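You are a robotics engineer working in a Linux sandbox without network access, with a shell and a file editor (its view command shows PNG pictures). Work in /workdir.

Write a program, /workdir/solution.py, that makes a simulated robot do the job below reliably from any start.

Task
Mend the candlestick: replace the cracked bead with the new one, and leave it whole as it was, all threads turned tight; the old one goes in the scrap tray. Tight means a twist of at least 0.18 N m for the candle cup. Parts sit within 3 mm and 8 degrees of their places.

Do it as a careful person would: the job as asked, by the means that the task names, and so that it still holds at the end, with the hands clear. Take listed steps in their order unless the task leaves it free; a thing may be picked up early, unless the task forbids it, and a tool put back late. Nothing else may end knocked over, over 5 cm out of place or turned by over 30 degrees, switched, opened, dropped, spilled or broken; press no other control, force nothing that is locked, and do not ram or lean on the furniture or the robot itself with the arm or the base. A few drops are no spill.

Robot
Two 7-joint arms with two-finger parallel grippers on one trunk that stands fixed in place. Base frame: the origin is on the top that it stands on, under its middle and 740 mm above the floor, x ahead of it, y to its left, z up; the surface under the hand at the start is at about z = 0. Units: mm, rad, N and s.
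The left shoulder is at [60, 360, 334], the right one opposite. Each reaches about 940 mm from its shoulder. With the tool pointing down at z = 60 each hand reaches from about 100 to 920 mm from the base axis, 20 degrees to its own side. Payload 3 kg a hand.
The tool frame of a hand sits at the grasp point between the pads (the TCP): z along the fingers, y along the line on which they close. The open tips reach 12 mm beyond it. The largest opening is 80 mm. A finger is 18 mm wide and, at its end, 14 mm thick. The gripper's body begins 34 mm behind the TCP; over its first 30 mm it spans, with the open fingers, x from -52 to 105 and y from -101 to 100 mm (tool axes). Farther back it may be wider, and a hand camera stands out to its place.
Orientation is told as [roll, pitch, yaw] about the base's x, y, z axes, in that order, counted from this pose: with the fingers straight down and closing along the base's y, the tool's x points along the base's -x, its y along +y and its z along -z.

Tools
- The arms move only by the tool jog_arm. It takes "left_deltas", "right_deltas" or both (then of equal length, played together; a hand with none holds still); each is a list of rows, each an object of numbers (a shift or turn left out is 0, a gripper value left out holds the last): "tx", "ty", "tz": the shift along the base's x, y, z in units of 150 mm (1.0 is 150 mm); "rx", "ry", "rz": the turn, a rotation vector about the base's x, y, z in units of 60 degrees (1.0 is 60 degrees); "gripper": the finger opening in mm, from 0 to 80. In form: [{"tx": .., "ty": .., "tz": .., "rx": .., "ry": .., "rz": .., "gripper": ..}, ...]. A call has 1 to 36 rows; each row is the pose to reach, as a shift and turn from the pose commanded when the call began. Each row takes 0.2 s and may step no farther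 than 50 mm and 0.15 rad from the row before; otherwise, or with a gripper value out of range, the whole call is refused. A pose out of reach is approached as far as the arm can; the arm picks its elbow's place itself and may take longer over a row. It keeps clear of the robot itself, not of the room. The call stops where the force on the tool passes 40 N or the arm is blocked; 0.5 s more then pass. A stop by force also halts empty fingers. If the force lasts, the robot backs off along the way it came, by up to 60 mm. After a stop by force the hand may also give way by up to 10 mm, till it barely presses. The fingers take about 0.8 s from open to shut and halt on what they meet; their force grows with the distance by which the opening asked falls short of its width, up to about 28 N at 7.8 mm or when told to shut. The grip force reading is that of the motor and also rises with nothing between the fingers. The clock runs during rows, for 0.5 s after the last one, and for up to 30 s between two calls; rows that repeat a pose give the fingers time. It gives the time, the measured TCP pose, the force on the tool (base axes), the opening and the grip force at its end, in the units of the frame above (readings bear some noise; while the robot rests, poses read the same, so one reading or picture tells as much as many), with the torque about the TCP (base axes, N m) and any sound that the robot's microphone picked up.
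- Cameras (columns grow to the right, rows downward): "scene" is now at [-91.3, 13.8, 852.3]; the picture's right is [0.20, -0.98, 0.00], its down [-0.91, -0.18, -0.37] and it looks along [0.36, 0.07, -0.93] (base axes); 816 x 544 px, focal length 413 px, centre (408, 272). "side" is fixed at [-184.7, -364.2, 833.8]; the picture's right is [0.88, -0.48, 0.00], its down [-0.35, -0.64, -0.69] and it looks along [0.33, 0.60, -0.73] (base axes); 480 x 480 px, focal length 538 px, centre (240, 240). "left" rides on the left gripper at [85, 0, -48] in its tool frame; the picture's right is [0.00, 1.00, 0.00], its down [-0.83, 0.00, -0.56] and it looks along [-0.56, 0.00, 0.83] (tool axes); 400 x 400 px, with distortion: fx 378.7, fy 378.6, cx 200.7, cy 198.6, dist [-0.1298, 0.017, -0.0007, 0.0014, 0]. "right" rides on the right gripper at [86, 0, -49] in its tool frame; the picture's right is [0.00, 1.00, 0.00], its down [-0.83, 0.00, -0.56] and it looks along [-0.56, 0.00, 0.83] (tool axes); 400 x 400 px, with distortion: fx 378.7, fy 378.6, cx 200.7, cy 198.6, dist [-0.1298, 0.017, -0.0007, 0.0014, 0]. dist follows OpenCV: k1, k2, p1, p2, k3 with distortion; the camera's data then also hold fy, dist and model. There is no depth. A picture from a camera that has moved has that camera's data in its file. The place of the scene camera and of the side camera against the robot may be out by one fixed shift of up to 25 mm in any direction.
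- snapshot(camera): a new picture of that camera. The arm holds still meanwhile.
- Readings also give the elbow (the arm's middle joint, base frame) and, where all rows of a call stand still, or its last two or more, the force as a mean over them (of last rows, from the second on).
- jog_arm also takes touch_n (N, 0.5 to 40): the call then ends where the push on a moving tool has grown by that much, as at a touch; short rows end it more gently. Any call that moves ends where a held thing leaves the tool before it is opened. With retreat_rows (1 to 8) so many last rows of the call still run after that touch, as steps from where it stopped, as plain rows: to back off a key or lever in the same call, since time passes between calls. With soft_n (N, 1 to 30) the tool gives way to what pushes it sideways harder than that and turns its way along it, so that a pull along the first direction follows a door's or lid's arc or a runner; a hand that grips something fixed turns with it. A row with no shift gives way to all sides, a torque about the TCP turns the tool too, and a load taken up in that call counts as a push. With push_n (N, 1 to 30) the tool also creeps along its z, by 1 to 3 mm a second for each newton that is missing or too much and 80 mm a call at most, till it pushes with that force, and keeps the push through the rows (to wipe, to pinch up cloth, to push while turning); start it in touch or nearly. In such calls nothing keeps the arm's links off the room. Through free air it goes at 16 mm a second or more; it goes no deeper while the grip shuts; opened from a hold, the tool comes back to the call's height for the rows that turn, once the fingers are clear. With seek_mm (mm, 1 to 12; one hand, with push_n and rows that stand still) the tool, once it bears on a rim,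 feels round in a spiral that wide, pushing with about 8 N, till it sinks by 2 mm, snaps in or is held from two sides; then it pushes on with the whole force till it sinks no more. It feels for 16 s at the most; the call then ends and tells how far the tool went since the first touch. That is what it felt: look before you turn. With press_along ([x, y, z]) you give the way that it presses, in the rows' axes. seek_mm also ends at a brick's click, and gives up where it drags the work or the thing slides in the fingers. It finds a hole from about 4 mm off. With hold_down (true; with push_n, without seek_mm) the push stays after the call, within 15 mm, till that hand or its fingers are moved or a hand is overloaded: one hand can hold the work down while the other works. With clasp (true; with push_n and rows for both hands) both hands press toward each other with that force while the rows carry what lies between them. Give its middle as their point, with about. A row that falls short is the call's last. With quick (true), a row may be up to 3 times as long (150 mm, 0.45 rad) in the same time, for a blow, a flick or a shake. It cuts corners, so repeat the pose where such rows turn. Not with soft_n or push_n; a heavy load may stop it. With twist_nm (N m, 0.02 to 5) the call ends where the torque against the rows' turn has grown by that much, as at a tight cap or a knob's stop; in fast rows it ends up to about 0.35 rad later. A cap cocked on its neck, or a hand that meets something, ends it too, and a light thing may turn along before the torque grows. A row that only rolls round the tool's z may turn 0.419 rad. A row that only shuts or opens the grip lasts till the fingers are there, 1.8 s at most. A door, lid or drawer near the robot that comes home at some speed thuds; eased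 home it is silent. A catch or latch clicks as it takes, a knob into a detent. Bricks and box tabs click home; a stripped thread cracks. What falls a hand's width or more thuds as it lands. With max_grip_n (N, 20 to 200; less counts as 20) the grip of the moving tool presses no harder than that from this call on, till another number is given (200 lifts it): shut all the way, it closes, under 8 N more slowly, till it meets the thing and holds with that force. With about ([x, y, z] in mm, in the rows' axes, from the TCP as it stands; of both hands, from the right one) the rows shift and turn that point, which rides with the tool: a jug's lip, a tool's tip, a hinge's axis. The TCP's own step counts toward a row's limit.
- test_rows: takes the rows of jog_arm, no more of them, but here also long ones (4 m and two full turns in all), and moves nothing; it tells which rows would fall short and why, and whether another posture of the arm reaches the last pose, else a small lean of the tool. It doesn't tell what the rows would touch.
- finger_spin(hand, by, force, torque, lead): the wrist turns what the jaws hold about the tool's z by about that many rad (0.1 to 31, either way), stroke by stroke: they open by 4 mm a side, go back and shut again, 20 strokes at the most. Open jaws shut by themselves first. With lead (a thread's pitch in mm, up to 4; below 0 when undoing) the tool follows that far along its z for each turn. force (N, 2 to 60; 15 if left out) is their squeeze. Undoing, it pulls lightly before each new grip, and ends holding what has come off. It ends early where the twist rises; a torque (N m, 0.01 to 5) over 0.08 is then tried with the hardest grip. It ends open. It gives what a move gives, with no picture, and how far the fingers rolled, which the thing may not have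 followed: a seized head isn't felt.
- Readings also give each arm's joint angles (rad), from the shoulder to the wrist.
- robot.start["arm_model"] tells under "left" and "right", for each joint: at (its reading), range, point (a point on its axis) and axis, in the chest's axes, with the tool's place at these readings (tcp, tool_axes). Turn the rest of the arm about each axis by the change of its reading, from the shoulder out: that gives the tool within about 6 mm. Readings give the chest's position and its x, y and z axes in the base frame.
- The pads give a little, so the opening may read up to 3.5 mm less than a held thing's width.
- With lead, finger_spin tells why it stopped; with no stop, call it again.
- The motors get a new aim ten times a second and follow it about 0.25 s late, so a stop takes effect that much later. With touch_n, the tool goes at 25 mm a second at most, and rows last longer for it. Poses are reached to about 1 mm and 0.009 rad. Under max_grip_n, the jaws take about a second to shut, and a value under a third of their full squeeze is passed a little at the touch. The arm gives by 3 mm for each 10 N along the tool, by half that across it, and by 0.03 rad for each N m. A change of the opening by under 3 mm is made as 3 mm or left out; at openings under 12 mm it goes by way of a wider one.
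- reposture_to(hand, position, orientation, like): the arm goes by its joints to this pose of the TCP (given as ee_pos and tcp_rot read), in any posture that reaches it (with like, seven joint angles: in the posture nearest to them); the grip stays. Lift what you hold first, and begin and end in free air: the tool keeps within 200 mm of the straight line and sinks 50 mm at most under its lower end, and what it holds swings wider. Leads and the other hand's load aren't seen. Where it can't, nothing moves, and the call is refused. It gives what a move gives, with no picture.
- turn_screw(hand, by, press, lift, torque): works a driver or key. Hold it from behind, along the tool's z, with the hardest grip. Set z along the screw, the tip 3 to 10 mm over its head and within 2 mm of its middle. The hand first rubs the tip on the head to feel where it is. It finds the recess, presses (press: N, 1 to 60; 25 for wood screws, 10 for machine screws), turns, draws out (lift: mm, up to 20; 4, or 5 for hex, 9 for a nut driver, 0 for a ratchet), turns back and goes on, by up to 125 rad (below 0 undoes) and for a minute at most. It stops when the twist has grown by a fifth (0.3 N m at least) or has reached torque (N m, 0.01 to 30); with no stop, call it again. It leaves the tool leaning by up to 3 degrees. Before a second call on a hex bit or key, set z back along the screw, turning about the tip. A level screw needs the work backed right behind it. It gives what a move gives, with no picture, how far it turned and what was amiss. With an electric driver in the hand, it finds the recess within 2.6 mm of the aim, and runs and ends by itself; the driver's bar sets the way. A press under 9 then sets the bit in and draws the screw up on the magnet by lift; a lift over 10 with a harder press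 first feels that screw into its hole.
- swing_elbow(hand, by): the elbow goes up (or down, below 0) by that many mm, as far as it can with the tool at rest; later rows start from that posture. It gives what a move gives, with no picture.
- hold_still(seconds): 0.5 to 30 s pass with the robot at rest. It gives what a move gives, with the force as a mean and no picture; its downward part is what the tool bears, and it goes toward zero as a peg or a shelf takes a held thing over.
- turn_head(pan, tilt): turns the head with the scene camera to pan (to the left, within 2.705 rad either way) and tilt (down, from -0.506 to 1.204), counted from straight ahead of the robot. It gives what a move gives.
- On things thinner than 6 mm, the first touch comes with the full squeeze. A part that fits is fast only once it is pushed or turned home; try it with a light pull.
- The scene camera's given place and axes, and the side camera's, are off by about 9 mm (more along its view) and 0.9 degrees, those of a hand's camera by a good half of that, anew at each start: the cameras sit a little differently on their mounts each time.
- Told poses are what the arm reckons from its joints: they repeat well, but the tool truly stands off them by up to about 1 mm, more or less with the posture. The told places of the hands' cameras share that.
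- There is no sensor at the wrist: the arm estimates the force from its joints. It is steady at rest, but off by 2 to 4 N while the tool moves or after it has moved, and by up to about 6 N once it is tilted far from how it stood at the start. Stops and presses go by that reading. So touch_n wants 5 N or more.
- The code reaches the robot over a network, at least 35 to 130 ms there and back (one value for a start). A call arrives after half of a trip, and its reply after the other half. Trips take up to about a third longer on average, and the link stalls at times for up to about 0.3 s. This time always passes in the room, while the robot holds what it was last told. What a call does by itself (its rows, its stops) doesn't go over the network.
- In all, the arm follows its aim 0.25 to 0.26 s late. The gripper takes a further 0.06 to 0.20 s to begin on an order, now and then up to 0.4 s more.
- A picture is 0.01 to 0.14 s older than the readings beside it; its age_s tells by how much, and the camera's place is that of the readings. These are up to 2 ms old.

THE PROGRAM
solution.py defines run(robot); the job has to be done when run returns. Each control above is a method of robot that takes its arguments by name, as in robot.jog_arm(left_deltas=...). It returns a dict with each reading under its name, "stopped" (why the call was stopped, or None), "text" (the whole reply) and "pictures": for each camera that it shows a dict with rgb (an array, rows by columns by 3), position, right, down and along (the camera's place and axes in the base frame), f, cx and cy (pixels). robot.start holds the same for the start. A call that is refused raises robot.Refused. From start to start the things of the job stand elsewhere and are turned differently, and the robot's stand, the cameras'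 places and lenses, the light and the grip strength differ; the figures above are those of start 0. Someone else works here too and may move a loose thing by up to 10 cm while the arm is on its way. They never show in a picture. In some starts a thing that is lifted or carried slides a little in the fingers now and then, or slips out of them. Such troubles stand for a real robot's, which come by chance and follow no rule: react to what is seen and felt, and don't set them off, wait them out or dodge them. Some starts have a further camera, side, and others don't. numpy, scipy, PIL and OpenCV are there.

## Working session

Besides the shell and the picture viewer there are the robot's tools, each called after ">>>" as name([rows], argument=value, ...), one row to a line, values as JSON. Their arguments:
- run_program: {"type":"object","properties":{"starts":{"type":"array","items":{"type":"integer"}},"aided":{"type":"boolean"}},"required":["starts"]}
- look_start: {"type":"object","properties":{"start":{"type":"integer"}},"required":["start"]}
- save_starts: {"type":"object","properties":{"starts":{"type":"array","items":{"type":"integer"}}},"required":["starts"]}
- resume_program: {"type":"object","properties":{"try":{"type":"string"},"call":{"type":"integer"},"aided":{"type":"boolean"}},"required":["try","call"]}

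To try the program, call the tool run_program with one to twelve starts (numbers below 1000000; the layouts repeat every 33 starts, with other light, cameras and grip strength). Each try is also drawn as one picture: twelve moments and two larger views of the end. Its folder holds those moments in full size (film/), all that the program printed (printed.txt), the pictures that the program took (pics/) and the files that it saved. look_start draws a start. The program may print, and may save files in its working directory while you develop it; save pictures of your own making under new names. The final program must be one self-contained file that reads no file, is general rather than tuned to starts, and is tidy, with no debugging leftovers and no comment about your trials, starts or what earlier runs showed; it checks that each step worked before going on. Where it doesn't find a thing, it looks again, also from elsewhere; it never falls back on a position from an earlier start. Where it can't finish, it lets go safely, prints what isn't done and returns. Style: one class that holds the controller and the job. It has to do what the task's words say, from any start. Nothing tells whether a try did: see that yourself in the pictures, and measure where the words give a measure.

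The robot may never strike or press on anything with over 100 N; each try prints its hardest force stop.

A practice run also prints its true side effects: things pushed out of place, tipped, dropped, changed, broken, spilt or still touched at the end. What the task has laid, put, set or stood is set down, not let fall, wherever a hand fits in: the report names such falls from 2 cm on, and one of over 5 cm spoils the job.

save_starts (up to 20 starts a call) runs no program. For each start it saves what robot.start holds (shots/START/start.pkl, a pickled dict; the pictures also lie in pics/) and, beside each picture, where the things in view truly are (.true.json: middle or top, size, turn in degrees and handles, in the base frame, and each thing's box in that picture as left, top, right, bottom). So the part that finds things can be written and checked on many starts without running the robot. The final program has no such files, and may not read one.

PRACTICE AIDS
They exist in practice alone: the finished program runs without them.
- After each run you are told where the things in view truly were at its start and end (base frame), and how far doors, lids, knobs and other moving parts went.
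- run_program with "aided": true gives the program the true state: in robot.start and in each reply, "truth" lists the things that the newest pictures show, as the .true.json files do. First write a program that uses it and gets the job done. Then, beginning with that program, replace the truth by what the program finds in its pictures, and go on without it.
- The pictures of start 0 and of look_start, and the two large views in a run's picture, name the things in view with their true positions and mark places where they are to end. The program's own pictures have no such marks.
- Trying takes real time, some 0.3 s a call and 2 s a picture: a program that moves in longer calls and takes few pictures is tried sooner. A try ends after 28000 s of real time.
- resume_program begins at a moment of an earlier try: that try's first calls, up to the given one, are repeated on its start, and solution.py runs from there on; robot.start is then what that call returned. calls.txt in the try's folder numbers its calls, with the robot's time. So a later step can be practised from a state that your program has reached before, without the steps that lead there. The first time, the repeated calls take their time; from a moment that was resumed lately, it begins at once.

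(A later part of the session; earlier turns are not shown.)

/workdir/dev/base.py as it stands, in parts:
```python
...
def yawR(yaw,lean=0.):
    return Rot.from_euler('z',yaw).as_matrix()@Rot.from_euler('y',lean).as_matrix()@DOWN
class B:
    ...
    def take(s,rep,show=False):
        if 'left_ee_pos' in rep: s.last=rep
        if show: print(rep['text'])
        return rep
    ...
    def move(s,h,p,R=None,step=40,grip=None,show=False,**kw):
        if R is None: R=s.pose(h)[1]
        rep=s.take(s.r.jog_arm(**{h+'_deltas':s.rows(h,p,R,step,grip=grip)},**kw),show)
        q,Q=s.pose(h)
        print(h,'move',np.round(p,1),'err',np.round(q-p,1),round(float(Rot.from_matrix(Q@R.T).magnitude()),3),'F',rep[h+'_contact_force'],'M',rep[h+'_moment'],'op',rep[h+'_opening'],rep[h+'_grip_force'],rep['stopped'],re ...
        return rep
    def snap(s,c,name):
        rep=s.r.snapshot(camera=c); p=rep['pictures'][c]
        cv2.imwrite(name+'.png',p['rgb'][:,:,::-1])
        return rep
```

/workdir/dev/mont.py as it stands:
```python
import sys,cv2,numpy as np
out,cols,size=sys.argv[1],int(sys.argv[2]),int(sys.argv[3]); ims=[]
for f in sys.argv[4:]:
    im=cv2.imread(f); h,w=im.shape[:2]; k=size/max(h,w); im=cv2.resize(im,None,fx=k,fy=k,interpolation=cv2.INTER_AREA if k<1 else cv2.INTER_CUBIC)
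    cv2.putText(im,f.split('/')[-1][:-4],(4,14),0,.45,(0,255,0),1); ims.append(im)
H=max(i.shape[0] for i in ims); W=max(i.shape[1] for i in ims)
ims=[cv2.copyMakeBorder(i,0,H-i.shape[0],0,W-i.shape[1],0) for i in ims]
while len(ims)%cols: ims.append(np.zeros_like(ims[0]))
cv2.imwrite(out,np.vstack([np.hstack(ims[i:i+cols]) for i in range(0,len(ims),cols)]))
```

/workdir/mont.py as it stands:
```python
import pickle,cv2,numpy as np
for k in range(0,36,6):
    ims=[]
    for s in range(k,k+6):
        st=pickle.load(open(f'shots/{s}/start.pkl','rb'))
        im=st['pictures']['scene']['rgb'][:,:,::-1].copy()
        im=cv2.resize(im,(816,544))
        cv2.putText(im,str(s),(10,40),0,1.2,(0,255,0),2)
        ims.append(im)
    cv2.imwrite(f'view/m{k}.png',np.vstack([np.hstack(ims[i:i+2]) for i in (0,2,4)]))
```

View /workdir/view/a.png

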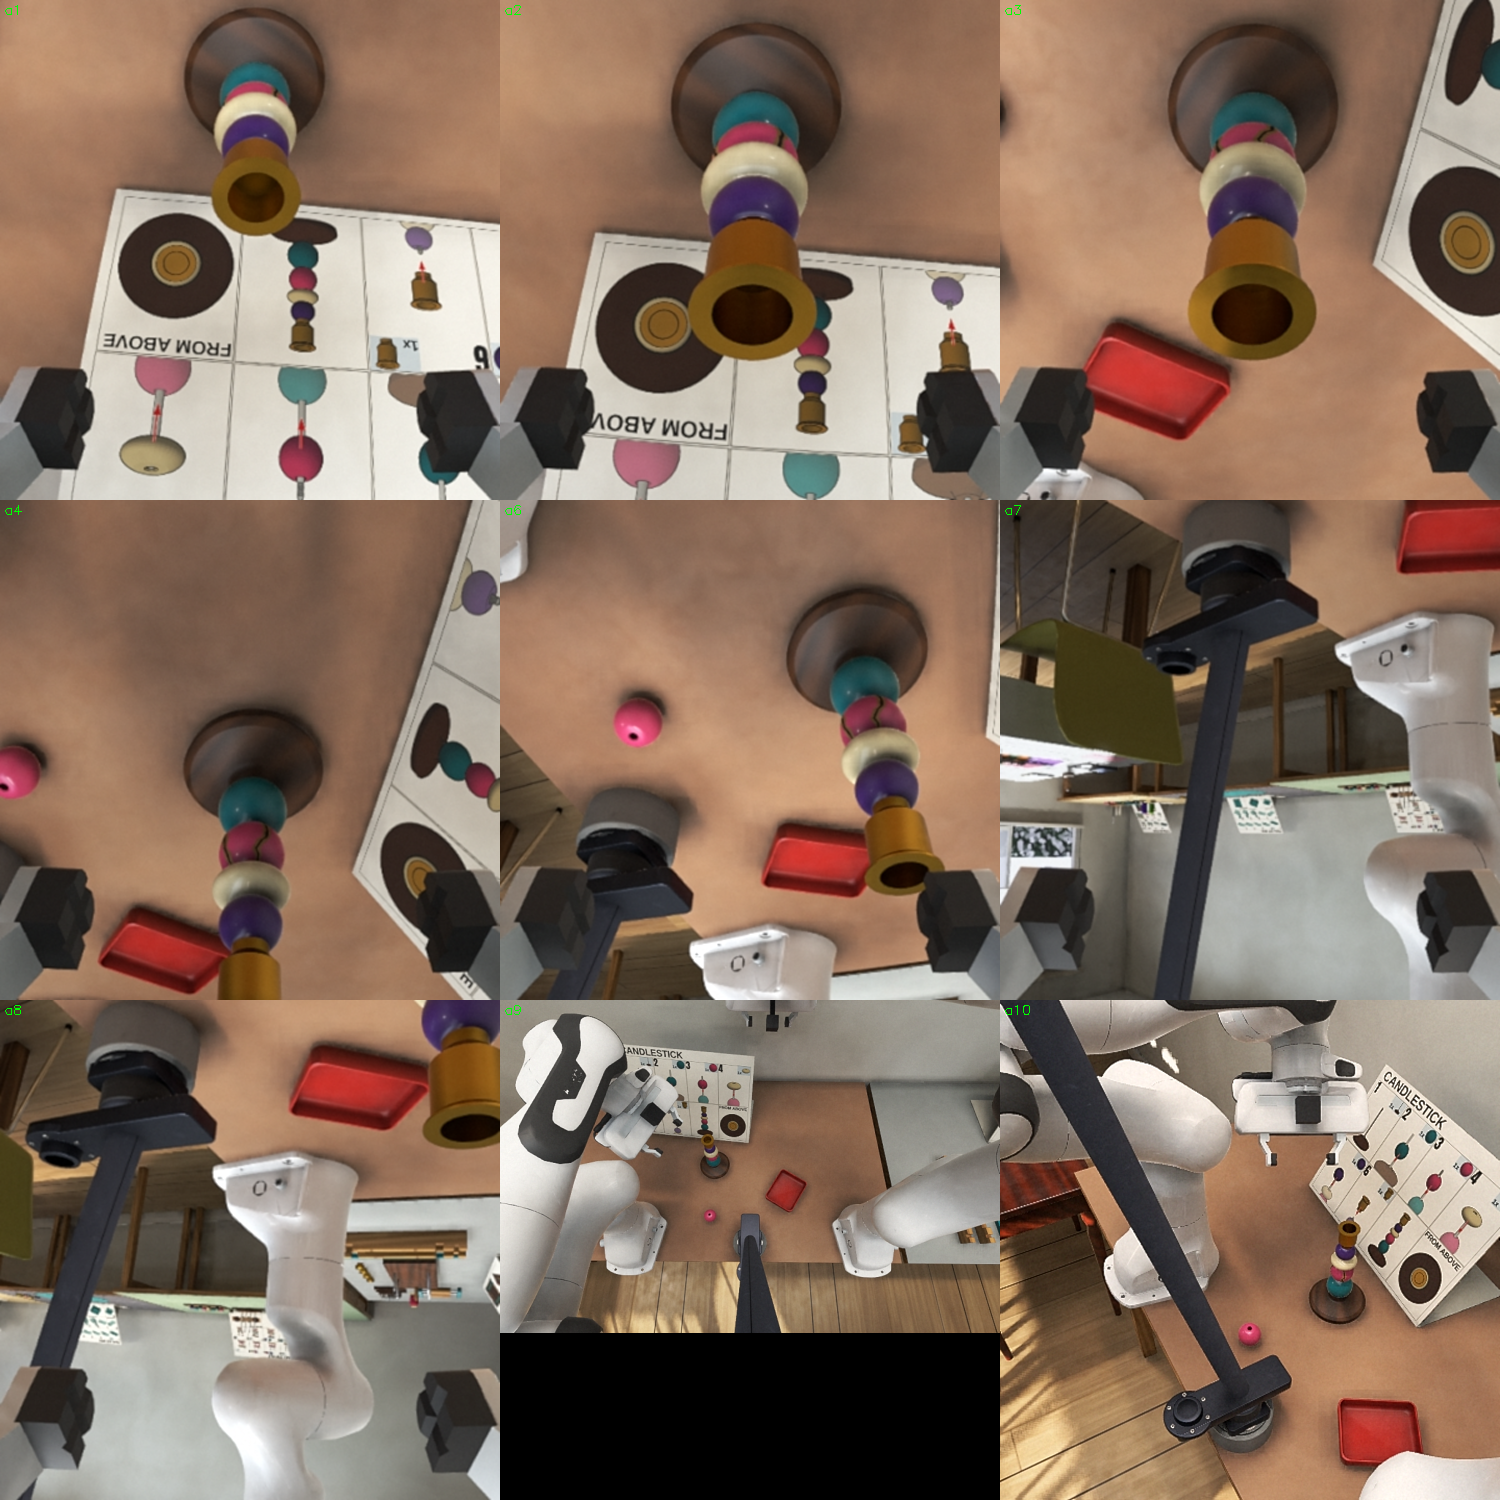

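View /workdir/runs/003_start0/film.png

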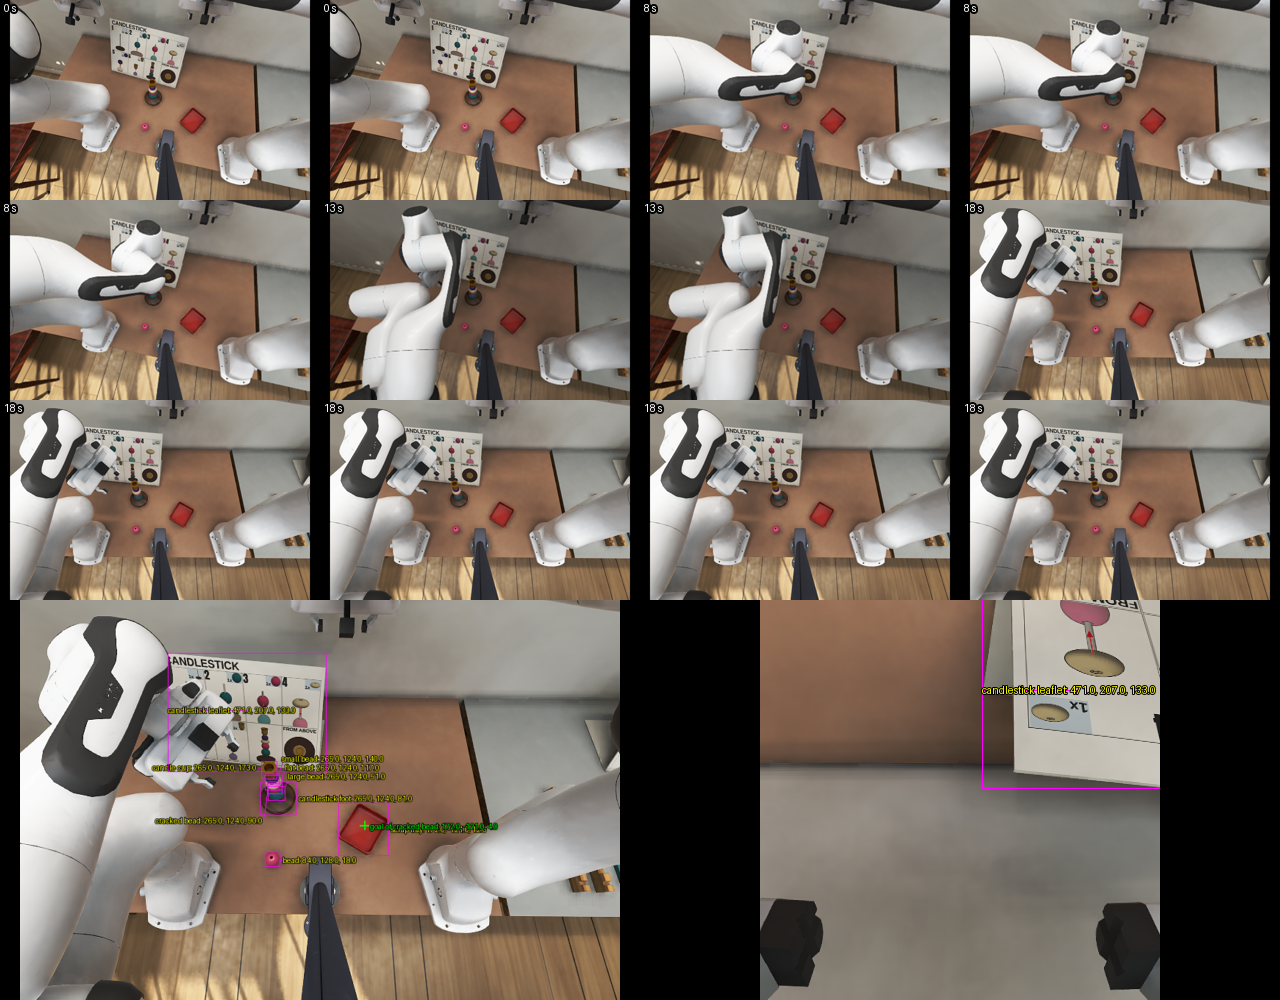

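```bash
cd /workdir; cat >> dev/base.py <<'E'
    def tr(s,rep=None,names=('candlestick foot','candle cup')):
        rep=rep or s.last
        return ' | '.join(f"{t['name']} {t.get('centre')} y{t['yaw']} t{t.get('tilt')}" for t in rep.get('truth',[]) if t['name'] in names)
    def st(s,h,rep,tag=''):
        s.take(rep)
        extra={k:v for k,v in rep.items() if not (k.startswith('left_') or k.startswith('right_') or k.startswith('chest') or k in('text','truth','pictures','head pan, tilt'))}
        print(tag,rep[h+'_ee_pos'],rep[h+'_tcp_rot'],'F',rep[h+'_contact_force'],'M',rep[h+'_moment'],'op',rep[h+'_opening'],rep[h+'_grip_force'],extra); print('    ',s.tr(rep))
        return rep
    def jog(s,h,rows,tag='',**kw):
        return s.st(h,s.r.jog_arm(**{h+'_deltas':rows},**kw),tag)
E
cat > dev/e2.py <<'E'
def run(robot):
    b=B(robot); h='right'
    b.move(h,[265,124,330],yawR(0.8))
    b.move(h,[265,124,230],yawR(0.8))
    b.move(h,[265,124,186],yawR(0.8),step=15)
    b.snap(h,'a1')
    b.jog(h,[dict(gripper=0)],'close')
    b.snap(h,'a2')
    b.jog(h,[{}]*5,'push',push_n=20)
    for k in range(5):
        b.jog(h,[dict(rz=0.02*i) for i in range(1,6)],'turn',push_n=20)
        print(b.tr(b.snap('scene','s')))
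    b.jog(h,[dict(rz=0.1*i) for i in range(1,16)],'turn',push_n=5)
    print(b.tr(b.snap('scene','s')))
    b.snap(h,'a3')
    b.st(h,robot.finger_spin(hand=h,by=-6.28,force=15,lead=-1.25),'spin')
    print(b.last['text'])
    print(b.tr(b.snap('scene','s')))
    b.snap(h,'a4')
E
cat dev/base.py dev/e2.py > solution.py
```

```text
(no output)
```

>>> run_program(starts=[0], aided=true)

```text
start 0: the program ran to its end; ended at 60 s after 23 calls; force stops 0; side effects: none; picture: runs/004_start0/film.png
truly, at the start (base frame, mm): candlestick foot middle [265.0, 124.0, 81.0], turned -122.0 degrees; large bead middle [265.0, 124.0, 51.0], turned -122.0 degrees; bead middle [84.0, 128.0, 18.0], turned 9.0 degrees; flat bead middle [265.0, 124.0, 117.0], turned -122.0 degrees; small bead middle [265.0, 124.0, 140.0], turned -122.0 degrees; candle cup middle [265.0, 124.0, 173.0], turned -122.0 degrees; cracked bead middle [265.0, 124.0, 90.0], turned -122.0 degrees; scrap tray top [172.0, -121.0, 4.0], turned 148.0 degrees; candlestick leaflet middle [471.0, 207.0, 133.0], turned -96.0 degrees
truly, at the end (base frame, mm): candlestick foot middle [267.0, 124.0, 81.0], turned -90.0 degrees; large bead middle [267.0, 124.0, 51.0], turned -89.0 degrees; bead middle [84.0, 128.0, 18.0], turned 9.0 degrees; flat bead middle [267.0, 124.0, 118.0], turned -88.0 degrees; small bead middle [267.0, 124.0, 140.0], turned -88.0 degrees; candle cup middle [267.0, 124.0, 174.0], turned -5.0 degrees; cracked bead middle [267.0, 124.0, 90.0], turned -89.0 degrees; scrap tray top [172.0, -121.0, 4.0], turned 148.0 degrees; candlestick leaflet middle [471.0, 207.0, 133.0], turned -96.0 degrees; scrap tray middle [172.0, -121.0, 12.0], turned 148.0 degrees
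, 173.0] y-106.0 t0
candlestick foot [266.0, 125.0, 81.0] y-123.0 t0 | candle cup [266.0, 126.0, 173.0] y-106.0 t0
turn [265.8, 126.2, 184.0] [-0.002, -0.004, 1.215] F [-0.2, -7.2, 21.5] M [-0.09, 0.26, -0.02] op 29.4 28.0 {'stopped': None, 'clock': 16.4, "right joints allow a turn about the tool's z of": [2.094, -4.189]}
     candlestick foot [266.0, 125.0, 81.0] y-122.0 t1 | candle cup [266.0, 126.0, 173.0] y-100.0 t1
candlestick foot [266.0, 125.0, 81.0] y-122.0 t1 | candle cup [266.0, 126.0, 173.0] y-100.0 t1
turn [265.9, 125.6, 184.0] [-0.002, -0.007, 1.323] F [-0.5, -6.9, 18.7] M [0.07, 0.1, 0.02] op 29.4 27.8 {'stopped': None, 'clock': 18.1, "right joints allow a turn about the tool's z of": [2.094, -4.189]}
     candlestick foot [266.0, 125.0, 81.0] y-122.0 t0 | candle cup [266.0, 126.0, 173.0] y-94.0 t0
candlestick foot [266.0, 125.0, 81.0] y-122.0 t0 | candle cup [266.0, 126.0, 173.0] y-94.0 t0
turn [266.0, 125.3, 184.3] [-0.003, 0.0, 2.895] F [2.6, 1.1, 3.1] M [-0.23, 0.4, 0.2] op 29.4 28.8 {'stopped': None, 'clock': 21.7, "right joints allow a turn about the tool's z of": [3.665, -2.618]}
     candlestick foot [266.0, 125.0, 81.0] y-121.0 t0 | candle cup [266.0, 125.0, 173.0] y-4.0 t0
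candlestick foot [266.0, 125.0, 81.0] y-121.0 t0 | candle cup [266.0, 125.0, 173.0] y-4.0 t0
spin [265.4, 124.7, 184.7] [0.0, -0.003, 2.894] F [-0.2, -1.0, -2.1] M [0.28, 0.07, 0.21] op 45.6 0.1 {'stopped': None, 'clock': 59.6, 'fingers rolled': -6.283, 'strokes': 4}
     candlestick foot [267.0, 124.0, 81.0] y-90.0 t0 | candle cup [267.0, 124.0, 174.0] y-5.0 t0
clock: 59.6
left_ee_pos: [459.4, 479.5, 315.0]
left_tcp_rot: [0.0, 0.0, 0.0]
left_contact_force: [-0.5, -0.2, -0.1]
left_mean force: [-0.42, -0.23, -0.12]
left_moment: [0.0, -0.06, 0.0]
left_opening: 80.0
left_grip_force: 0.1
left_joint angles: [-0.291, -0.377, 0.002, 2.513, 0.0, 1.005, -0.291]
left_elbow: [21.9, 349.1, 658.1]
right_ee_pos: [265.4, 124.7, 184.7]
right_tcp_rot: [0.0, -0.003, 2.894]
right_contact_force: [-0.2, -1.0, -2.1]
right_mean force: [-0.23, -1.05, -2.0]
right_moment: [0.28, 0.07, 0.21]
right_opening: 45.6
right_grip_force: 0.1
right_joint angles: [0.351, 0.223, 0.819, 2.29, -0.244, 0.714, -1.552]
right_elbow: [157.0, -260.9, 629.9]
chest position: [-0.1, -0.1, 334.0]
chest axes: [[1.0, 0.0, 0.0], [0.0, 1.0, 0.0], [0.0, 0.0, 1.0]]
head pan, tilt: [0.199, 1.196]
fingers rolled: -6.283
strokes: 4
candlestick foot [267.0, 124.0, 81.0] y-90.0 t0 | candle cup [267.0, 124.0, 174.0] y-5.0 t0
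```

```bash
cd /workdir/runs/004_start0; head -24 printed.txt | cut -c1-260;  python3 ../../dev/mont.py ../../view/a.png 4 400 a1.png a2.png a3.png a4.png
```

```text
right move [265 124 330] err [ 0.1  0.  -0.3] 0.005 F [0.8, -0.5, -1.9] M [0.08, 0.25, 0.08] op 80.0 0.1 None [0.813, -0.066, 0.353, 2.149, 0.019, 1.056, 0.356]
right move [265 124 230] err [ 0.7 -0.2  1. ] 0.005 F [1.2, -0.4, -1.4] M [0.0, 0.26, 0.3] op 80.0 0.0 None [0.81, 0.07, 0.361, 2.269, -0.028, 0.806, 0.387]
right move [265 124 186] err [-1.3  0.2 -1.3] 0.005 F [0.0, 1.1, -0.8] M [0.07, 0.02, 0.23] op 80.0 0.1 None [0.815, 0.159, 0.356, 2.299, -0.079, 0.695, 0.428]
close [264.2, 123.8, 183.8] [0.002, 0.003, 0.801] F [0.7, 0.3, -1.3] M [-0.03, 0.23, 0.09] op 29.4 28.0 {'stopped': None, 'clock': 8.2, "right joints allow a turn about the tool's z of": [1.571, -4.712]}
     candlestick foot [265.0, 124.0, 81.0] y-124.0 t0 | candle cup [265.0, 124.0, 173.0] y-123.0 t0
push [264.5, 125.3, 183.9] [0.0, 0.0, 0.803] F [-4.4, -7.0, 19.7] M [-0.14, 0.21, 0.08] op 29.4 28.2 {'stopped': None, 'clock': 9.9, "right joints allow a turn about the tool's z of": [1.571, -4.712]}
     candlestick foot [265.0, 125.0, 81.0] y-124.0 t0 | candle cup [265.0, 125.0, 173.0] y-123.0 t0
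turn [265.3, 125.5, 184.0] [0.0, -0.002, 0.904] F [-3.5, -5.7, 19.5] M [-0.22, 0.15, 0.03] op 29.4 28.0 {'stopped': None, 'clock': 11.4, "right joints allow a turn about the tool's z of": [1.745, -4.538]}
     candlestick foot [265.0, 125.0, 81.0] y-123.0 t0 | candle cup [266.0, 125.0, 173.0] y-118.0 t0
candlestick foot [265.0, 125.0, 81.0] y-123.0 t0 | candle cup [266.0, 125.0, 173.0] y-118.0 t0
turn [265.2, 125.2, 183.9] [-0.002, -0.005, 1.005] F [-2.7, -6.9, 21.7] M [-0.4, -0.08, 0.02] op 29.4 28.0 {'stopped': None, 'clock': 13.1, "right joints allow a turn about the tool's z of": [1.92, -4.538]}
     candlestick foot [265.0, 125.0, 81.0] y-123.0 t0 | candle cup [266.0, 125.0, 173.0] y-112.0 t0
candlestick foot [265.0, 125.0, 81.0] y-123.0 t0 | candle cup [266.0, 125.0, 173.0] y-112.0 t0
turn [265.5, 125.6, 184.0] [-0.002, -0.004, 1.11] F [-0.8, -7.7, 22.4] M [-0.22, 0.33, 0.07] op 29.4 28.4 {'stopped': None, 'clock': 14.7, "right joints allow a turn about the tool's z of": [1.92, -4.363]}
     candlestick foot [266.0, 125.0, 81.0] y-123.0 t0 | candle cup [266.0, 126.0, 173.0] y-106.0 t0
candlestick foot [266.0, 125.0, 81.0] y-123.0 t0 | candle cup [266.0, 126.0, 173.0] y-106.0 t0
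turn [265.8, 126.2, 184.0] [-0.002, -0.004, 1.215] F [-0.2, -7.2, 21.5] M [-0.09, 0.26, -0.02] op 29.4 28.0 {'stopped': None, 'clock': 16.4, "right joints allow a turn about the tool's z of": [2.094, -4.189]}
     candlestick foot [266.0, 125.0, 81.0] y-122.0 t1 | candle cup [266.0, 126.0, 173.0] y-100.0 t1
candlestick foot [266.0, 125.0, 81.0] y-122.0 t1 | candle cup [266.0, 126.0, 173.0] y-100.0 t1
turn [265.9, 125.6, 184.0] [-0.002, -0.007, 1.323] F [-0.5, -6.9, 18.7] M [0.07, 0.1, 0.02] op 29.4 27.8 {'stopped': None, 'clock': 18.1, "right joints allow a turn about the tool's z of": [2.094, -4.189]}
     candlestick foot [266.0, 125.0, 81.0] y-122.0 t0 | candle cup [266.0, 126.0, 173.0] y-94.0 t0
candlestick foot [266.0, 125.0, 81.0] y-122.0 t0 | candle cup [266.0, 126.0, 173.0] y-94.0 t0
turn [266.0, 125.3, 184.3] [-0.003, 0.0, 2.895] F [2.6, 1.1, 3.1] M [-0.23, 0.4, 0.2] op 29.4 28.8 {'stopped': None, 'clock': 21.7, "right joints allow a turn about the tool's z of": [3.665, -2.618]}
     candlestick foot [266.0, 125.0, 81.0] y-121.0 t0 | candle cup [266.0, 125.0, 173.0] y-4.0 t0
```

View /workdir/view/a.png

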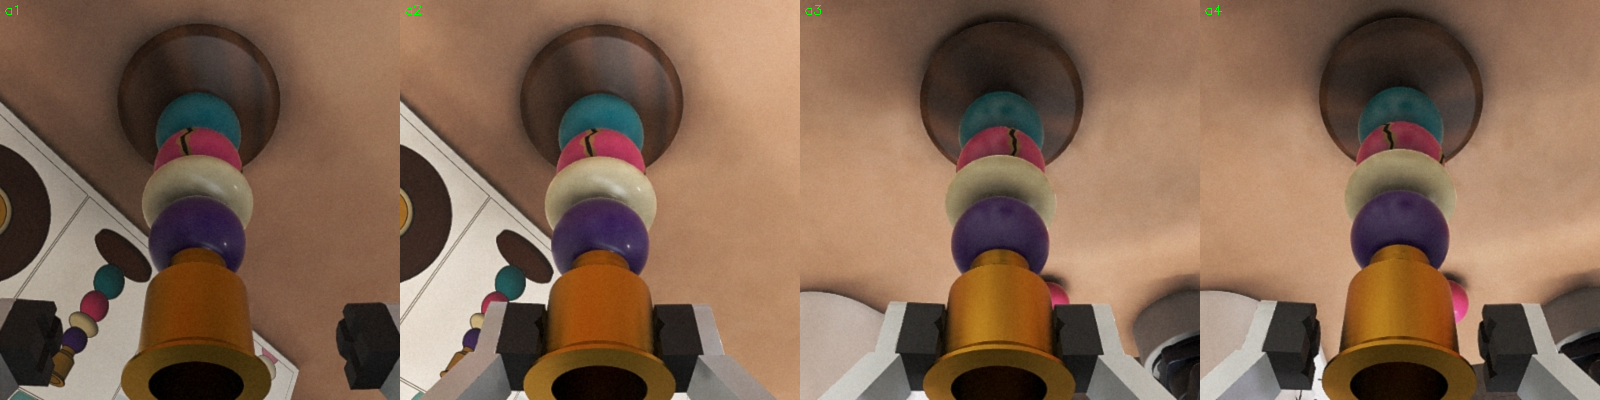

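```bash
cd /workdir; cat > dev/e3.py <<'E'
def run(robot):
    b=B(robot); h='right'
    def line(rep,tag):
        b.take(rep); t={x['name']:x for x in rep['truth']}
        f,c=t['candlestick foot'],t['candle cup']
        print(tag,rep['clock'],rep[h+'_ee_pos'],round(math.degrees(rep[h+'_tcp_rot'][2]),1),'F',rep[h+'_contact_force'],'Mz',rep[h+'_moment'][2],rep[h+'_opening'],'foot',f['centre'][:2],f['yaw'],'cup',c['centre'][2],c['yaw'],'rel',c['yaw']-f['yaw'],rep['stopped'],[v for k,v in rep.items() if 'sound' in k or 'hear' in k])
    def jog(rows,tag,**kw): line(robot.jog_arm(right_deltas=rows,**kw),tag)
    b.move(h,[265,124,330],yawR(1.8))
    b.move(h,[265,124,230],yawR(1.8))
    b.move(h,[265,124,182],yawR(1.8),step=15)
    for k in range(3): jog([dict(rz=0.02*i) for i in range(1,4)],'free+')
    for k in range(3): jog([dict(rz=-0.02*i) for i in range(1,4)],'free-')
    jog([dict(gripper=0)],'close')
    b.snap(h,'a1')
    jog([{}]*5,'push',push_n=20)
    for k in range(10): jog([dict(rz=0.02*i) for i in range(1,4)],'undo',push_n=20)
    for k in range(20): jog([dict(rz=-0.02*i) for i in range(1,4)],'do',push_n=20)
    for k in range(6): jog([dict(rz=-0.02*i) for i in range(1,4)],'do30',push_n=30)
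    for k in range(10): jog([dict(rz=0.04*i) for i in range(1,4)],'undo',push_n=30)
    jog([dict(rz=-0.04*i) for i in range(1,36)],'twist',push_n=25,twist_nm=0.25)
    print(b.last['text'])
    jog([{}]*3,'rest')
    jog([dict(gripper=60)],'open')
E
cat dev/base.py dev/e3.py > solution.py
```

```text
(no output)
```

>>> run_program(starts=[0], aided=true)

```text
start 0: the program ran to its end; ended at 81 s after 61 calls; force stops 1, the hardest at 40 N; side effects: none; picture: runs/005_start0/film.png
truly, at the start (base frame, mm): candlestick foot middle [265.0, 124.0, 81.0], turned -122.0 degrees; large bead middle [265.0, 124.0, 51.0], turned -122.0 degrees; bead middle [84.0, 128.0, 18.0], turned 9.0 degrees; flat bead middle [265.0, 124.0, 117.0], turned -122.0 degrees; small bead middle [265.0, 124.0, 140.0], turned -122.0 degrees; candle cup middle [265.0, 124.0, 173.0], turned -122.0 degrees; cracked bead middle [265.0, 124.0, 90.0], turned -122.0 degrees; scrap tray top [172.0, -121.0, 4.0], turned 148.0 degrees; candlestick leaflet middle [471.0, 207.0, 133.0], turned -96.0 degrees
truly, at the end (base frame, mm): candlestick foot middle [265.0, 132.0, 81.0], turned -122.0 degrees; large bead middle [264.0, 131.0, 51.0], turned -126.0 degrees; bead middle [84.0, 128.0, 18.0], turned 9.0 degrees; flat bead middle [264.0, 132.0, 117.0], turned -131.0 degrees; small bead middle [265.0, 131.0, 140.0], turned -142.0 degrees; candle cup middle [265.0, 132.0, 173.0], turned -168.0 degrees; cracked bead middle [264.0, 132.0, 90.0], turned -131.0 degrees; scrap tray top [172.0, -121.0, 4.0], turned 148.0 degrees; candlestick leaflet middle [471.0, 207.0, 133.0], turned -96.0 degrees; scrap tray middle [172.0, -121.0, 12.0], turned 148.0 degrees
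 30.6] Mz 0.1 29.2 foot [265.0, 126.0] -123.0 cup 173.0 -150.0 rel -27.0 None []
undo 60.3 [265.7, 128.5, 159.7] 59.8 F [-5.0, -2.7, 29.2] Mz 0.25 29.2 foot [265.0, 127.0] -123.0 cup 173.0 -143.0 rel -20.0 None []
undo 61.5 [265.6, 128.6, 159.8] 67.1 F [-2.5, -2.6, 31.1] Mz 0.16 29.2 foot [265.0, 127.0] -123.0 cup 173.0 -136.0 rel -13.0 None []
undo 62.6 [265.5, 128.7, 159.8] 73.9 F [-3.2, -3.1, 29.0] Mz -0.01 29.1 foot [265.0, 127.0] -123.0 cup 173.0 -129.0 rel -6.0 None []
undo 63.8 [265.3, 128.8, 159.8] 81.1 F [-2.9, -2.6, 31.5] Mz 0.12 29.1 foot [265.0, 127.0] -123.0 cup 173.0 -122.0 rel 1.0 None []
undo 65.0 [265.1, 128.9, 159.8] 88.7 F [-4.2, -4.1, 30.1] Mz -0.04 29.1 foot [265.0, 127.0] -123.0 cup 173.0 -114.0 rel 9.0 None []
undo 66.2 [265.1, 128.9, 159.9] 95.5 F [-6.5, -5.2, 30.4] Mz -0.04 29.1 foot [265.0, 127.0] -123.0 cup 173.0 -107.0 rel 16.0 None []
undo 67.3 [264.7, 129.0, 159.8] 103.0 F [-6.2, -4.0, 29.6] Mz 0.12 29.1 foot [265.0, 127.0] -123.0 cup 173.0 -100.0 rel 23.0 None []
undo 68.5 [264.5, 129.0, 159.8] 110.0 F [-5.7, -5.0, 29.4] Mz 0.04 29.1 foot [265.0, 127.0] -123.0 cup 173.0 -93.0 rel 30.0 None []
undo 69.7 [264.4, 128.9, 159.8] 117.3 F [-5.7, -3.2, 29.6] Mz 0.18 29.1 foot [265.0, 127.0] -123.0 cup 173.0 -85.0 rel 38.0 None []
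twist 78.0 [266.9, 128.4, 159.4] 33.8 F [1.0, -1.7, 24.0] Mz 0.12 28.9 foot [266.0, 127.0] -123.0 cup 173.0 -169.0 rel -46.0 None []
clock: 78.0
left_ee_pos: [459.4, 479.5, 315.1]
left_tcp_rot: [0.0, 0.0, 0.0]
left_contact_force: [-0.2, -0.1, -0.2]
left_moment: [0.01, 0.0, -0.01]
left_opening: 80.0
left_grip_force: 0.1
left_joint angles: [-0.291, -0.377, 0.0, 2.513, 0.0, 1.005, -0.291]
left_elbow: [21.9, 349.1, 658.1]
right_ee_pos: [266.9, 128.4, 159.4]
right_tcp_rot: [0.0, -0.021, 0.59]
right_contact_force: [1.0, -1.7, 24.0]
right_moment: [-0.31, 0.06, 0.12]
right_opening: 28.9
right_grip_force: 27.8
right_joint angles: [0.941, 0.213, 0.229, 2.304, -0.101, 0.616, 0.656]
right_elbow: [131.1, -232.0, 626.2]
right joints allow a turn about the tool's z of: [1.571, -4.887]
chest position: [-0.2, -0.1, 334.0]
chest axes: [[1.0, 0.0, 0.0002], [0.0, 1.0, 0.0001], [-0.0002, -0.0001, 1.0]]
head pan, tilt: [0.199, 1.196]
stops so far: 1, the hardest at 40 N
rest 79.2 [266.9, 128.4, 159.4] 33.7 F [0.9, -1.7, 24.1] Mz 0.07 28.9 foot [266.0, 127.0] -123.0 cup 173.0 -169.0 rel -46.0 None []
open 80.8 [266.9, 128.3, 159.3] 33.7 F [0.8, -0.1, -0.6] Mz 0.11 60.0 foot [265.0, 132.0] -122.0 cup 173.0 -168.0 rel -46.0 None []
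```

```bash
cd /workdir/runs/005_start0; cut -c1-200 printed.txt | grep -v -E '^(left_|right_|chest|head)'
```

```text
right move [265 124 330] err [-0.1  0.2 -0.2] 0.006 F [0.7, -0.1, -1.3] M [0.17, 0.05, 0.07] op 80.0 0.1 None [0.859, -0.068, 0.307, 2.152, 0.021, 1.049, -0.649]
right move [265 124 230] err [0.6 0.5 0.4] 0.005 F [1.3, -0.1, -0.8] M [0.05, 0.23, 0.04] op 80.0 0.0 None [0.853, 0.075, 0.318, 2.262, -0.031, 0.813, -0.609]
right move [265 124 182] err [-1.1 -1.3 -0.5] 0.006 F [-0.3, 0.9, -0.8] M [0.04, 0.21, 0.17] op 80.0 0.0 None [0.857, 0.161, 0.314, 2.304, -0.079, 0.686, -0.567]
free+ 6.9 [264.4, 123.1, 181.2] 106.1 F [-0.2, 1.0, -0.9] Mz 0.09 80.0 foot [265.0, 124.0] -122.0 cup 173.0 -122.0 rel 0.0 None []
free+ 8.1 [264.4, 123.2, 181.9] 110.0 F [0.9, 1.1, 0.1] Mz 0.12 80.0 foot [265.0, 124.0] -122.0 cup 173.0 -122.0 rel 0.0 None []
free+ 9.2 [264.4, 123.3, 182.0] 113.8 F [-0.2, 0.6, 0.2] Mz 0.09 80.0 foot [265.0, 124.0] -122.0 cup 173.0 -122.0 rel 0.0 None []
free- 10.4 [264.6, 123.2, 181.8] 109.9 F [0.7, -0.4, 0.4] Mz 0.22 80.0 foot [265.0, 124.0] -122.0 cup 173.0 -122.0 rel 0.0 None []
free- 11.6 [264.5, 123.2, 181.7] 106.4 F [-0.1, 0.1, 0.0] Mz 0.13 80.0 foot [265.0, 124.0] -122.0 cup 173.0 -122.0 rel 0.0 None []
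free- 12.7 [264.4, 123.3, 181.6] 102.7 F [1.0, 0.6, -0.8] Mz 0.02 80.0 foot [265.0, 124.0] -122.0 cup 173.0 -122.0 rel 0.0 None []
close 14.1 [264.7, 123.4, 181.5] 102.7 F [2.2, 1.0, -0.7] Mz 0.01 29.5 foot [265.0, 124.0] -122.0 cup 173.0 -122.0 rel 0.0 None []
push 15.7 [264.7, 123.9, 181.5] 102.8 F [-1.8, -6.8, 19.8] Mz 0.05 29.5 foot [265.0, 124.0] -122.0 cup 173.0 -122.0 rel 0.0 None []
undo 16.9 [264.9, 123.9, 181.5] 106.1 F [-0.2, -5.9, 19.6] Mz -0.13 29.5 foot [265.0, 124.0] -122.0 cup 173.0 -119.0 rel 3.0 None []
undo 18.1 [265.1, 123.7, 181.4] 109.9 F [-0.9, -5.3, 20.9] Mz -0.05 29.5 foot [265.0, 124.0] -121.0 cup 173.0 -115.0 rel 6.0 None []
undo 19.2 [265.2, 124.2, 181.5] 113.2 F [1.6, -4.8, 17.7] Mz -0.12 29.5 foot [265.0, 124.0] -121.0 cup 173.0 -112.0 rel 9.0 None []
undo 20.4 [265.6, 124.4, 181.8] 117.1 F [-1.2, -7.4, 22.4] Mz 0.01 29.5 foot [265.0, 125.0] -121.0 cup 173.0 -108.0 rel 13.0 None []
undo 21.6 [265.8, 123.9, 181.6] 120.9 F [-1.1, -4.9, 21.6] Mz 0.08 29.5 foot [266.0, 124.0] -121.0 cup 173.0 -104.0 rel 17.0 None []
undo 22.7 [265.9, 124.0, 181.6] 124.1 F [-0.2, -5.0, 19.1] Mz 0.12 29.5 foot [266.0, 124.0] -121.0 cup 173.0 -101.0 rel 20.0 None []
undo 23.9 [266.0, 124.1, 181.6] 127.9 F [0.5, -6.1, 21.1] Mz 0.16 29.5 foot [266.0, 124.0] -121.0 cup 173.0 -97.0 rel 24.0 None []
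undo 25.1 [266.0, 124.1, 181.6] 131.3 F [2.9, -3.3, 20.2] Mz 0.08 29.5 foot [266.0, 124.0] -121.0 cup 173.0 -93.0 rel 28.0 None []
undo 26.2 [266.0, 124.2, 181.6] 135.0 F [1.8, -4.2, 20.2] Mz 0.12 29.5 foot [266.0, 124.0] -121.0 cup 173.0 -90.0 rel 31.0 None []
undo 27.4 [266.0, 124.2, 181.6] 138.6 F [1.2, -3.5, 19.6] Mz 0.08 29.5 foot [266.0, 125.0] -121.0 cup 173.0 -86.0 rel 35.0 None []
do 28.6 [266.0, 124.2, 181.5] 135.1 F [1.6, -2.7, 19.1] Mz 0.17 29.5 foot [266.0, 125.0] -121.0 cup 173.0 -90.0 rel 31.0 None []
do 29.7 [265.9, 124.2, 181.5] 131.7 F [1.7, -1.8, 19.3] Mz 0.19 29.5 foot [266.0, 125.0] -121.0 cup 173.0 -93.0 rel 28.0 None []
do 30.9 [265.9, 124.3, 181.4] 128.3 F [2.5, -2.9, 21.2] Mz 0.05 29.5 foot [266.0, 125.0] -121.0 cup 173.0 -96.0 rel 25.0 None []
do 32.0 [265.8, 124.3, 181.3] 124.5 F [0.0, -4.7, 19.8] Mz -0.07 29.5 foot [266.0, 125.0] -121.0 cup 173.0 -100.0 rel 21.0 None []
do 33.2 [265.8, 124.5, 181.1] 121.1 F [-1.4, -3.6, 20.6] Mz 0.12 29.5 foot [266.0, 125.0] -121.0 cup 173.0 -103.0 rel 18.0 None []
do 34.4 [265.8, 124.5, 181.1] 117.3 F [-1.8, -4.4, 20.2] Mz 0.12 29.5 foot [266.0, 125.0] -121.0 cup 173.0 -107.0 rel 14.0 None []
do 35.5 [265.7, 124.5, 181.1] 113.6 F [-0.3, -4.9, 21.2] Mz 0.25 29.5 foot [266.0, 125.0] -121.0 cup 173.0 -111.0 rel 10.0 None []
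do 36.7 [265.7, 124.6, 181.0] 110.0 F [-0.5, -5.6, 18.5] Mz 0.3 29.5 foot [266.0, 125.0] -121.0 cup 173.0 -114.0 rel 7.0 None []
do 37.9 [265.6, 124.6, 180.9] 106.5 F [1.1, -4.5, 18.5] Mz 0.37 29.5 foot [266.0, 125.0] -121.0 cup 173.0 -118.0 rel 3.0 None []
do 39.0 [265.5, 124.7, 180.8] 102.9 F [-1.1, -4.7, 20.7] Mz 0.33 29.5 foot [266.0, 125.0] -121.0 cup 173.0 -121.0 rel 0.0 None []
do 40.2 [265.5, 124.7, 180.7] 99.6 F [-0.7, -2.8, 18.2] Mz 0.34 29.5 foot [266.0, 125.0] -121.0 cup 173.0 -124.0 rel -3.0 None []
do 41.4 [265.4, 124.8, 180.6] 96.0 F [0.0, -3.3, 19.2] Mz 0.3 29.5 foot [266.0, 125.0] -121.0 cup 173.0 -128.0 rel -7.0 None []
do 42.5 [265.4, 124.8, 180.6] 92.7 F [0.3, -4.0, 19.0] Mz 0.32 29.5 foot [266.0, 125.0] -121.0 cup 173.0 -131.0 rel -10.0 None []
do 43.7 [265.2, 124.9, 180.5] 89.1 F [0.8, -2.6, 19.0] Mz 0.42 29.5 foot [265.0, 125.0] -121.0 cup 173.0 -134.0 rel -13.0 None []
do 44.9 [265.1, 125.0, 180.4] 85.6 F [-0.4, -4.8, 20.0] Mz 0.37 29.5 foot [265.0, 125.0] -122.0 cup 173.0 -137.0 rel -15.0 None []
do 46.0 [265.0, 125.0, 180.2] 81.7 F [-0.9, -1.7, 19.9] Mz 0.46 29.5 foot [265.0, 125.0] -122.0 cup 173.0 -141.0 rel -19.0 None []
do 47.2 [264.9, 125.2, 179.4] 78.1 F [-0.5, -1.8, 20.5] Mz 0.42 29.5 foot [265.0, 125.0] -122.0 cup 173.0 -143.0 rel -21.0 None []
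do 48.4 [265.0, 125.1, 178.7] 74.6 F [0.0, -1.1, 19.5] Mz 0.46 29.7 foot [265.0, 125.0] -122.0 cup 173.0 -143.0 rel -21.0 None []
do 49.5 [264.9, 125.2, 178.0] 71.1 F [1.0, -0.5, 17.2] Mz 0.46 29.7 foot [265.0, 125.0] -122.0 cup 173.0 -144.0 rel -22.0 None []
do 50.7 [265.0, 125.5, 177.0] 67.1 F [-0.4, -1.5, 17.8] Mz 0.36 29.5 foot [265.0, 125.0] -122.0 cup 173.0 -144.0 rel -22.0 None []
do30 52.2 [265.1, 125.7, 171.3] 63.4 F [1.0, 2.0, -0.9] Mz 0.28 29.5 foot [265.0, 125.0] -122.0 cup 173.0 -144.0 rel -22.0 stopped in row 3 (right hand): the force on the tool passed its limit at 40 N
do30 53.3 [265.5, 127.7, 166.1] 60.3 F [-3.6, -5.5, 19.0] Mz 0.47 29.5 foot [265.0, 126.0] -123.0 cup 173.0 -145.0 rel -22.0 None []
do30 54.5 [265.5, 128.0, 159.7] 56.3 F [-1.9, 0.6, 15.9] Mz 0.27 29.5 foot [265.0, 126.0] -123.0 cup 173.0 -146.0 rel -23.0 None []
do30 55.7 [265.7, 128.1, 159.7] 52.7 F [-2.1, -7.3, 29.0] Mz 0.34 29.2 foot [265.0, 126.0] -123.0 cup 173.0 -150.0 rel -27.0 None []
do30 56.8 [265.8, 128.1, 159.7] 49.2 F [-3.2, -7.2, 28.7] Mz 0.34 29.2 foot [265.0, 126.0] -123.0 cup 173.0 -153.0 rel -30.0 None []
do30 58.0 [265.9, 128.1, 159.6] 45.6 F [-3.8, -6.4, 30.3] Mz 0.36 29.2 foot [265.0, 126.0] -123.0 cup 173.0 -157.0 rel -34.0 None []
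undo 59.1 [265.8, 128.4, 159.7] 52.3 F [-3.4, -7.6, 30.6] Mz 0.1 29.2 foot [265.0, 126.0] -123.0 cup 173.0 -150.0 rel -27.0 None []
undo 60.3 [265.7, 128.5, 159.7] 59.8 F [-5.0, -2.7, 29.2] Mz 0.25 29.2 foot [265.0, 127.0] -123.0 cup 173.0 -143.0 rel -20.0 None []
undo 61.5 [265.6, 128.6, 159.8] 67.1 F [-2.5, -2.6, 31.1] Mz 0.16 29.2 foot [265.0, 127.0] -123.0 cup 173.0 -136.0 rel -13.0 None []
undo 62.6 [265.5, 128.7, 159.8] 73.9 F [-3.2, -3.1, 29.0] Mz -0.01 29.1 foot [265.0, 127.0] -123.0 cup 173.0 -129.0 rel -6.0 None []
undo 63.8 [265.3, 128.8, 159.8] 81.1 F [-2.9, -2.6, 31.5] Mz 0.12 29.1 foot [265.0, 127.0] -123.0 cup 173.0 -122.0 rel 1.0 None []
undo 65.0 [265.1, 128.9, 159.8] 88.7 F [-4.2, -4.1, 30.1] Mz -0.04 29.1 foot [265.0, 127.0] -123.0 cup 173.0 -114.0 rel 9.0 None []
undo 66.2 [265.1, 128.9, 159.9] 95.5 F [-6.5, -5.2, 30.4] Mz -0.04 29.1 foot [265.0, 127.0] -123.0 cup 173.0 -107.0 rel 16.0 None []
undo 67.3 [264.7, 129.0, 159.8] 103.0 F [-6.2, -4.0, 29.6] Mz 0.12 29.1 foot [265.0, 127.0] -123.0 cup 173.0 -100.0 rel 23.0 None []
undo 68.5 [264.5, 129.0, 159.8] 110.0 F [-5.7, -5.0, 29.4] Mz 0.04 29.1 foot [265.0, 127.0] -123.0 cup 173.0 -93.0 rel 30.0 None []
undo 69.7 [264.4, 128.9, 159.8] 117.3 F [-5.7, -3.2, 29.6] Mz 0.18 29.1 foot [265.0, 127.0] -123.0 cup 173.0 -85.0 rel 38.0 None []
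twist 78.0 [266.9, 128.4, 159.4] 33.8 F [1.0, -1.7, 24.0] Mz 0.12 28.9 foot [266.0, 127.0] -123.0 cup 173.0 -169.0 rel -46.0 None []
clock: 78.0
right joints allow a turn about the tool's z of: [1.571, -4.887]
stops so far: 1, the hardest at 40 N
rest 79.2 [266.9, 128.4, 159.4] 33.7 F [0.9, -1.7, 24.1] Mz 0.07 28.9 foot [266.0, 127.0] -123.0 cup 173.0 -169.0 rel -46.0 None []
open 80.8 [266.9, 128.3, 159.3] 33.7 F [0.8, -0.1, -0.6] Mz 0.11 60.0 foot [265.0, 132.0] -122.0 cup 173.0 -168.0 rel -46.0 None []
```

```bash
cd /workdir; cat >> dev/base.py <<'E'
    def extra(s,rep):
        return {k:v for k,v in rep.items() if not (k.startswith('left_') or k.startswith('right_') or k.startswith('chest') or 'joints allow' in k or k in('text','truth','pictures','head pan, tilt','clock','stops so far')) and v is not None}
    def line(s,h,rep,tag,n=0):
        s.take(rep); t={x['name']:x for x in rep['truth']}
        f,c=t['candlestick foot'],t['candle cup']
        ms=[rep[h+'_moment'][2]]; ex=s.extra(rep)
        for i in range(n):
            r=s.r.hold_still(seconds=0.5); ms.append(r[h+'_moment'][2]); ex.update(s.extra(r))
        print(tag,rep['clock'],rep[h+'_ee_pos'],round(math.degrees(rep[h+'_tcp_rot'][2]),1),'F',rep[h+'_contact_force'],'Mz',round(np.mean(ms),2),round(np.std(ms),2),rep[h+'_opening'],'foot',[int(v) for v in f['centre'][:2]],int(f['yaw']),'cup',int(c['centre'][2]),int(c['yaw']),c['tilt'],'rel',int((c['yaw']-f['yaw']+180)%360-180),ex or '')
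        return rep
E
cat > dev/e4.py <<'E'
def run(robot):
    b=B(robot); h='right'
    def jog(rows,tag,n=0,**kw): b.line(h,robot.jog_arm(right_deltas=rows,**kw),tag,n)
    b.move(h,[265,124,330],yawR(1.8))
    b.move(h,[265,124,230],yawR(1.8))
    b.move(h,[265,124,182],yawR(1.8),step=15)
    print([robot.hold_still(seconds=0.5)['right_moment'][2] for i in range(20)])
    print([robot.jog_arm(right_deltas=[{}])['right_moment'][2] for i in range(10)])
    jog([dict(gripper=0)],'close',8)
    jog([{}]*5,'push',8,push_n=12)
    for k in range(7): jog([dict(rz=0.02*i) for i in range(1,4)],'undo',8,push_n=12)
    for k in range(24): jog([dict(rz=-0.02*i) for i in range(1,4)],'do',8,push_n=12)
    for k in range(8): jog([dict(rz=0.04*i) for i in range(1,4)],'undo',8,push_n=12)
    jog([dict(gripper=60)],'open',8)
E
cat dev/base.py dev/e4.py > solution.py
```

```text
(no output)
```

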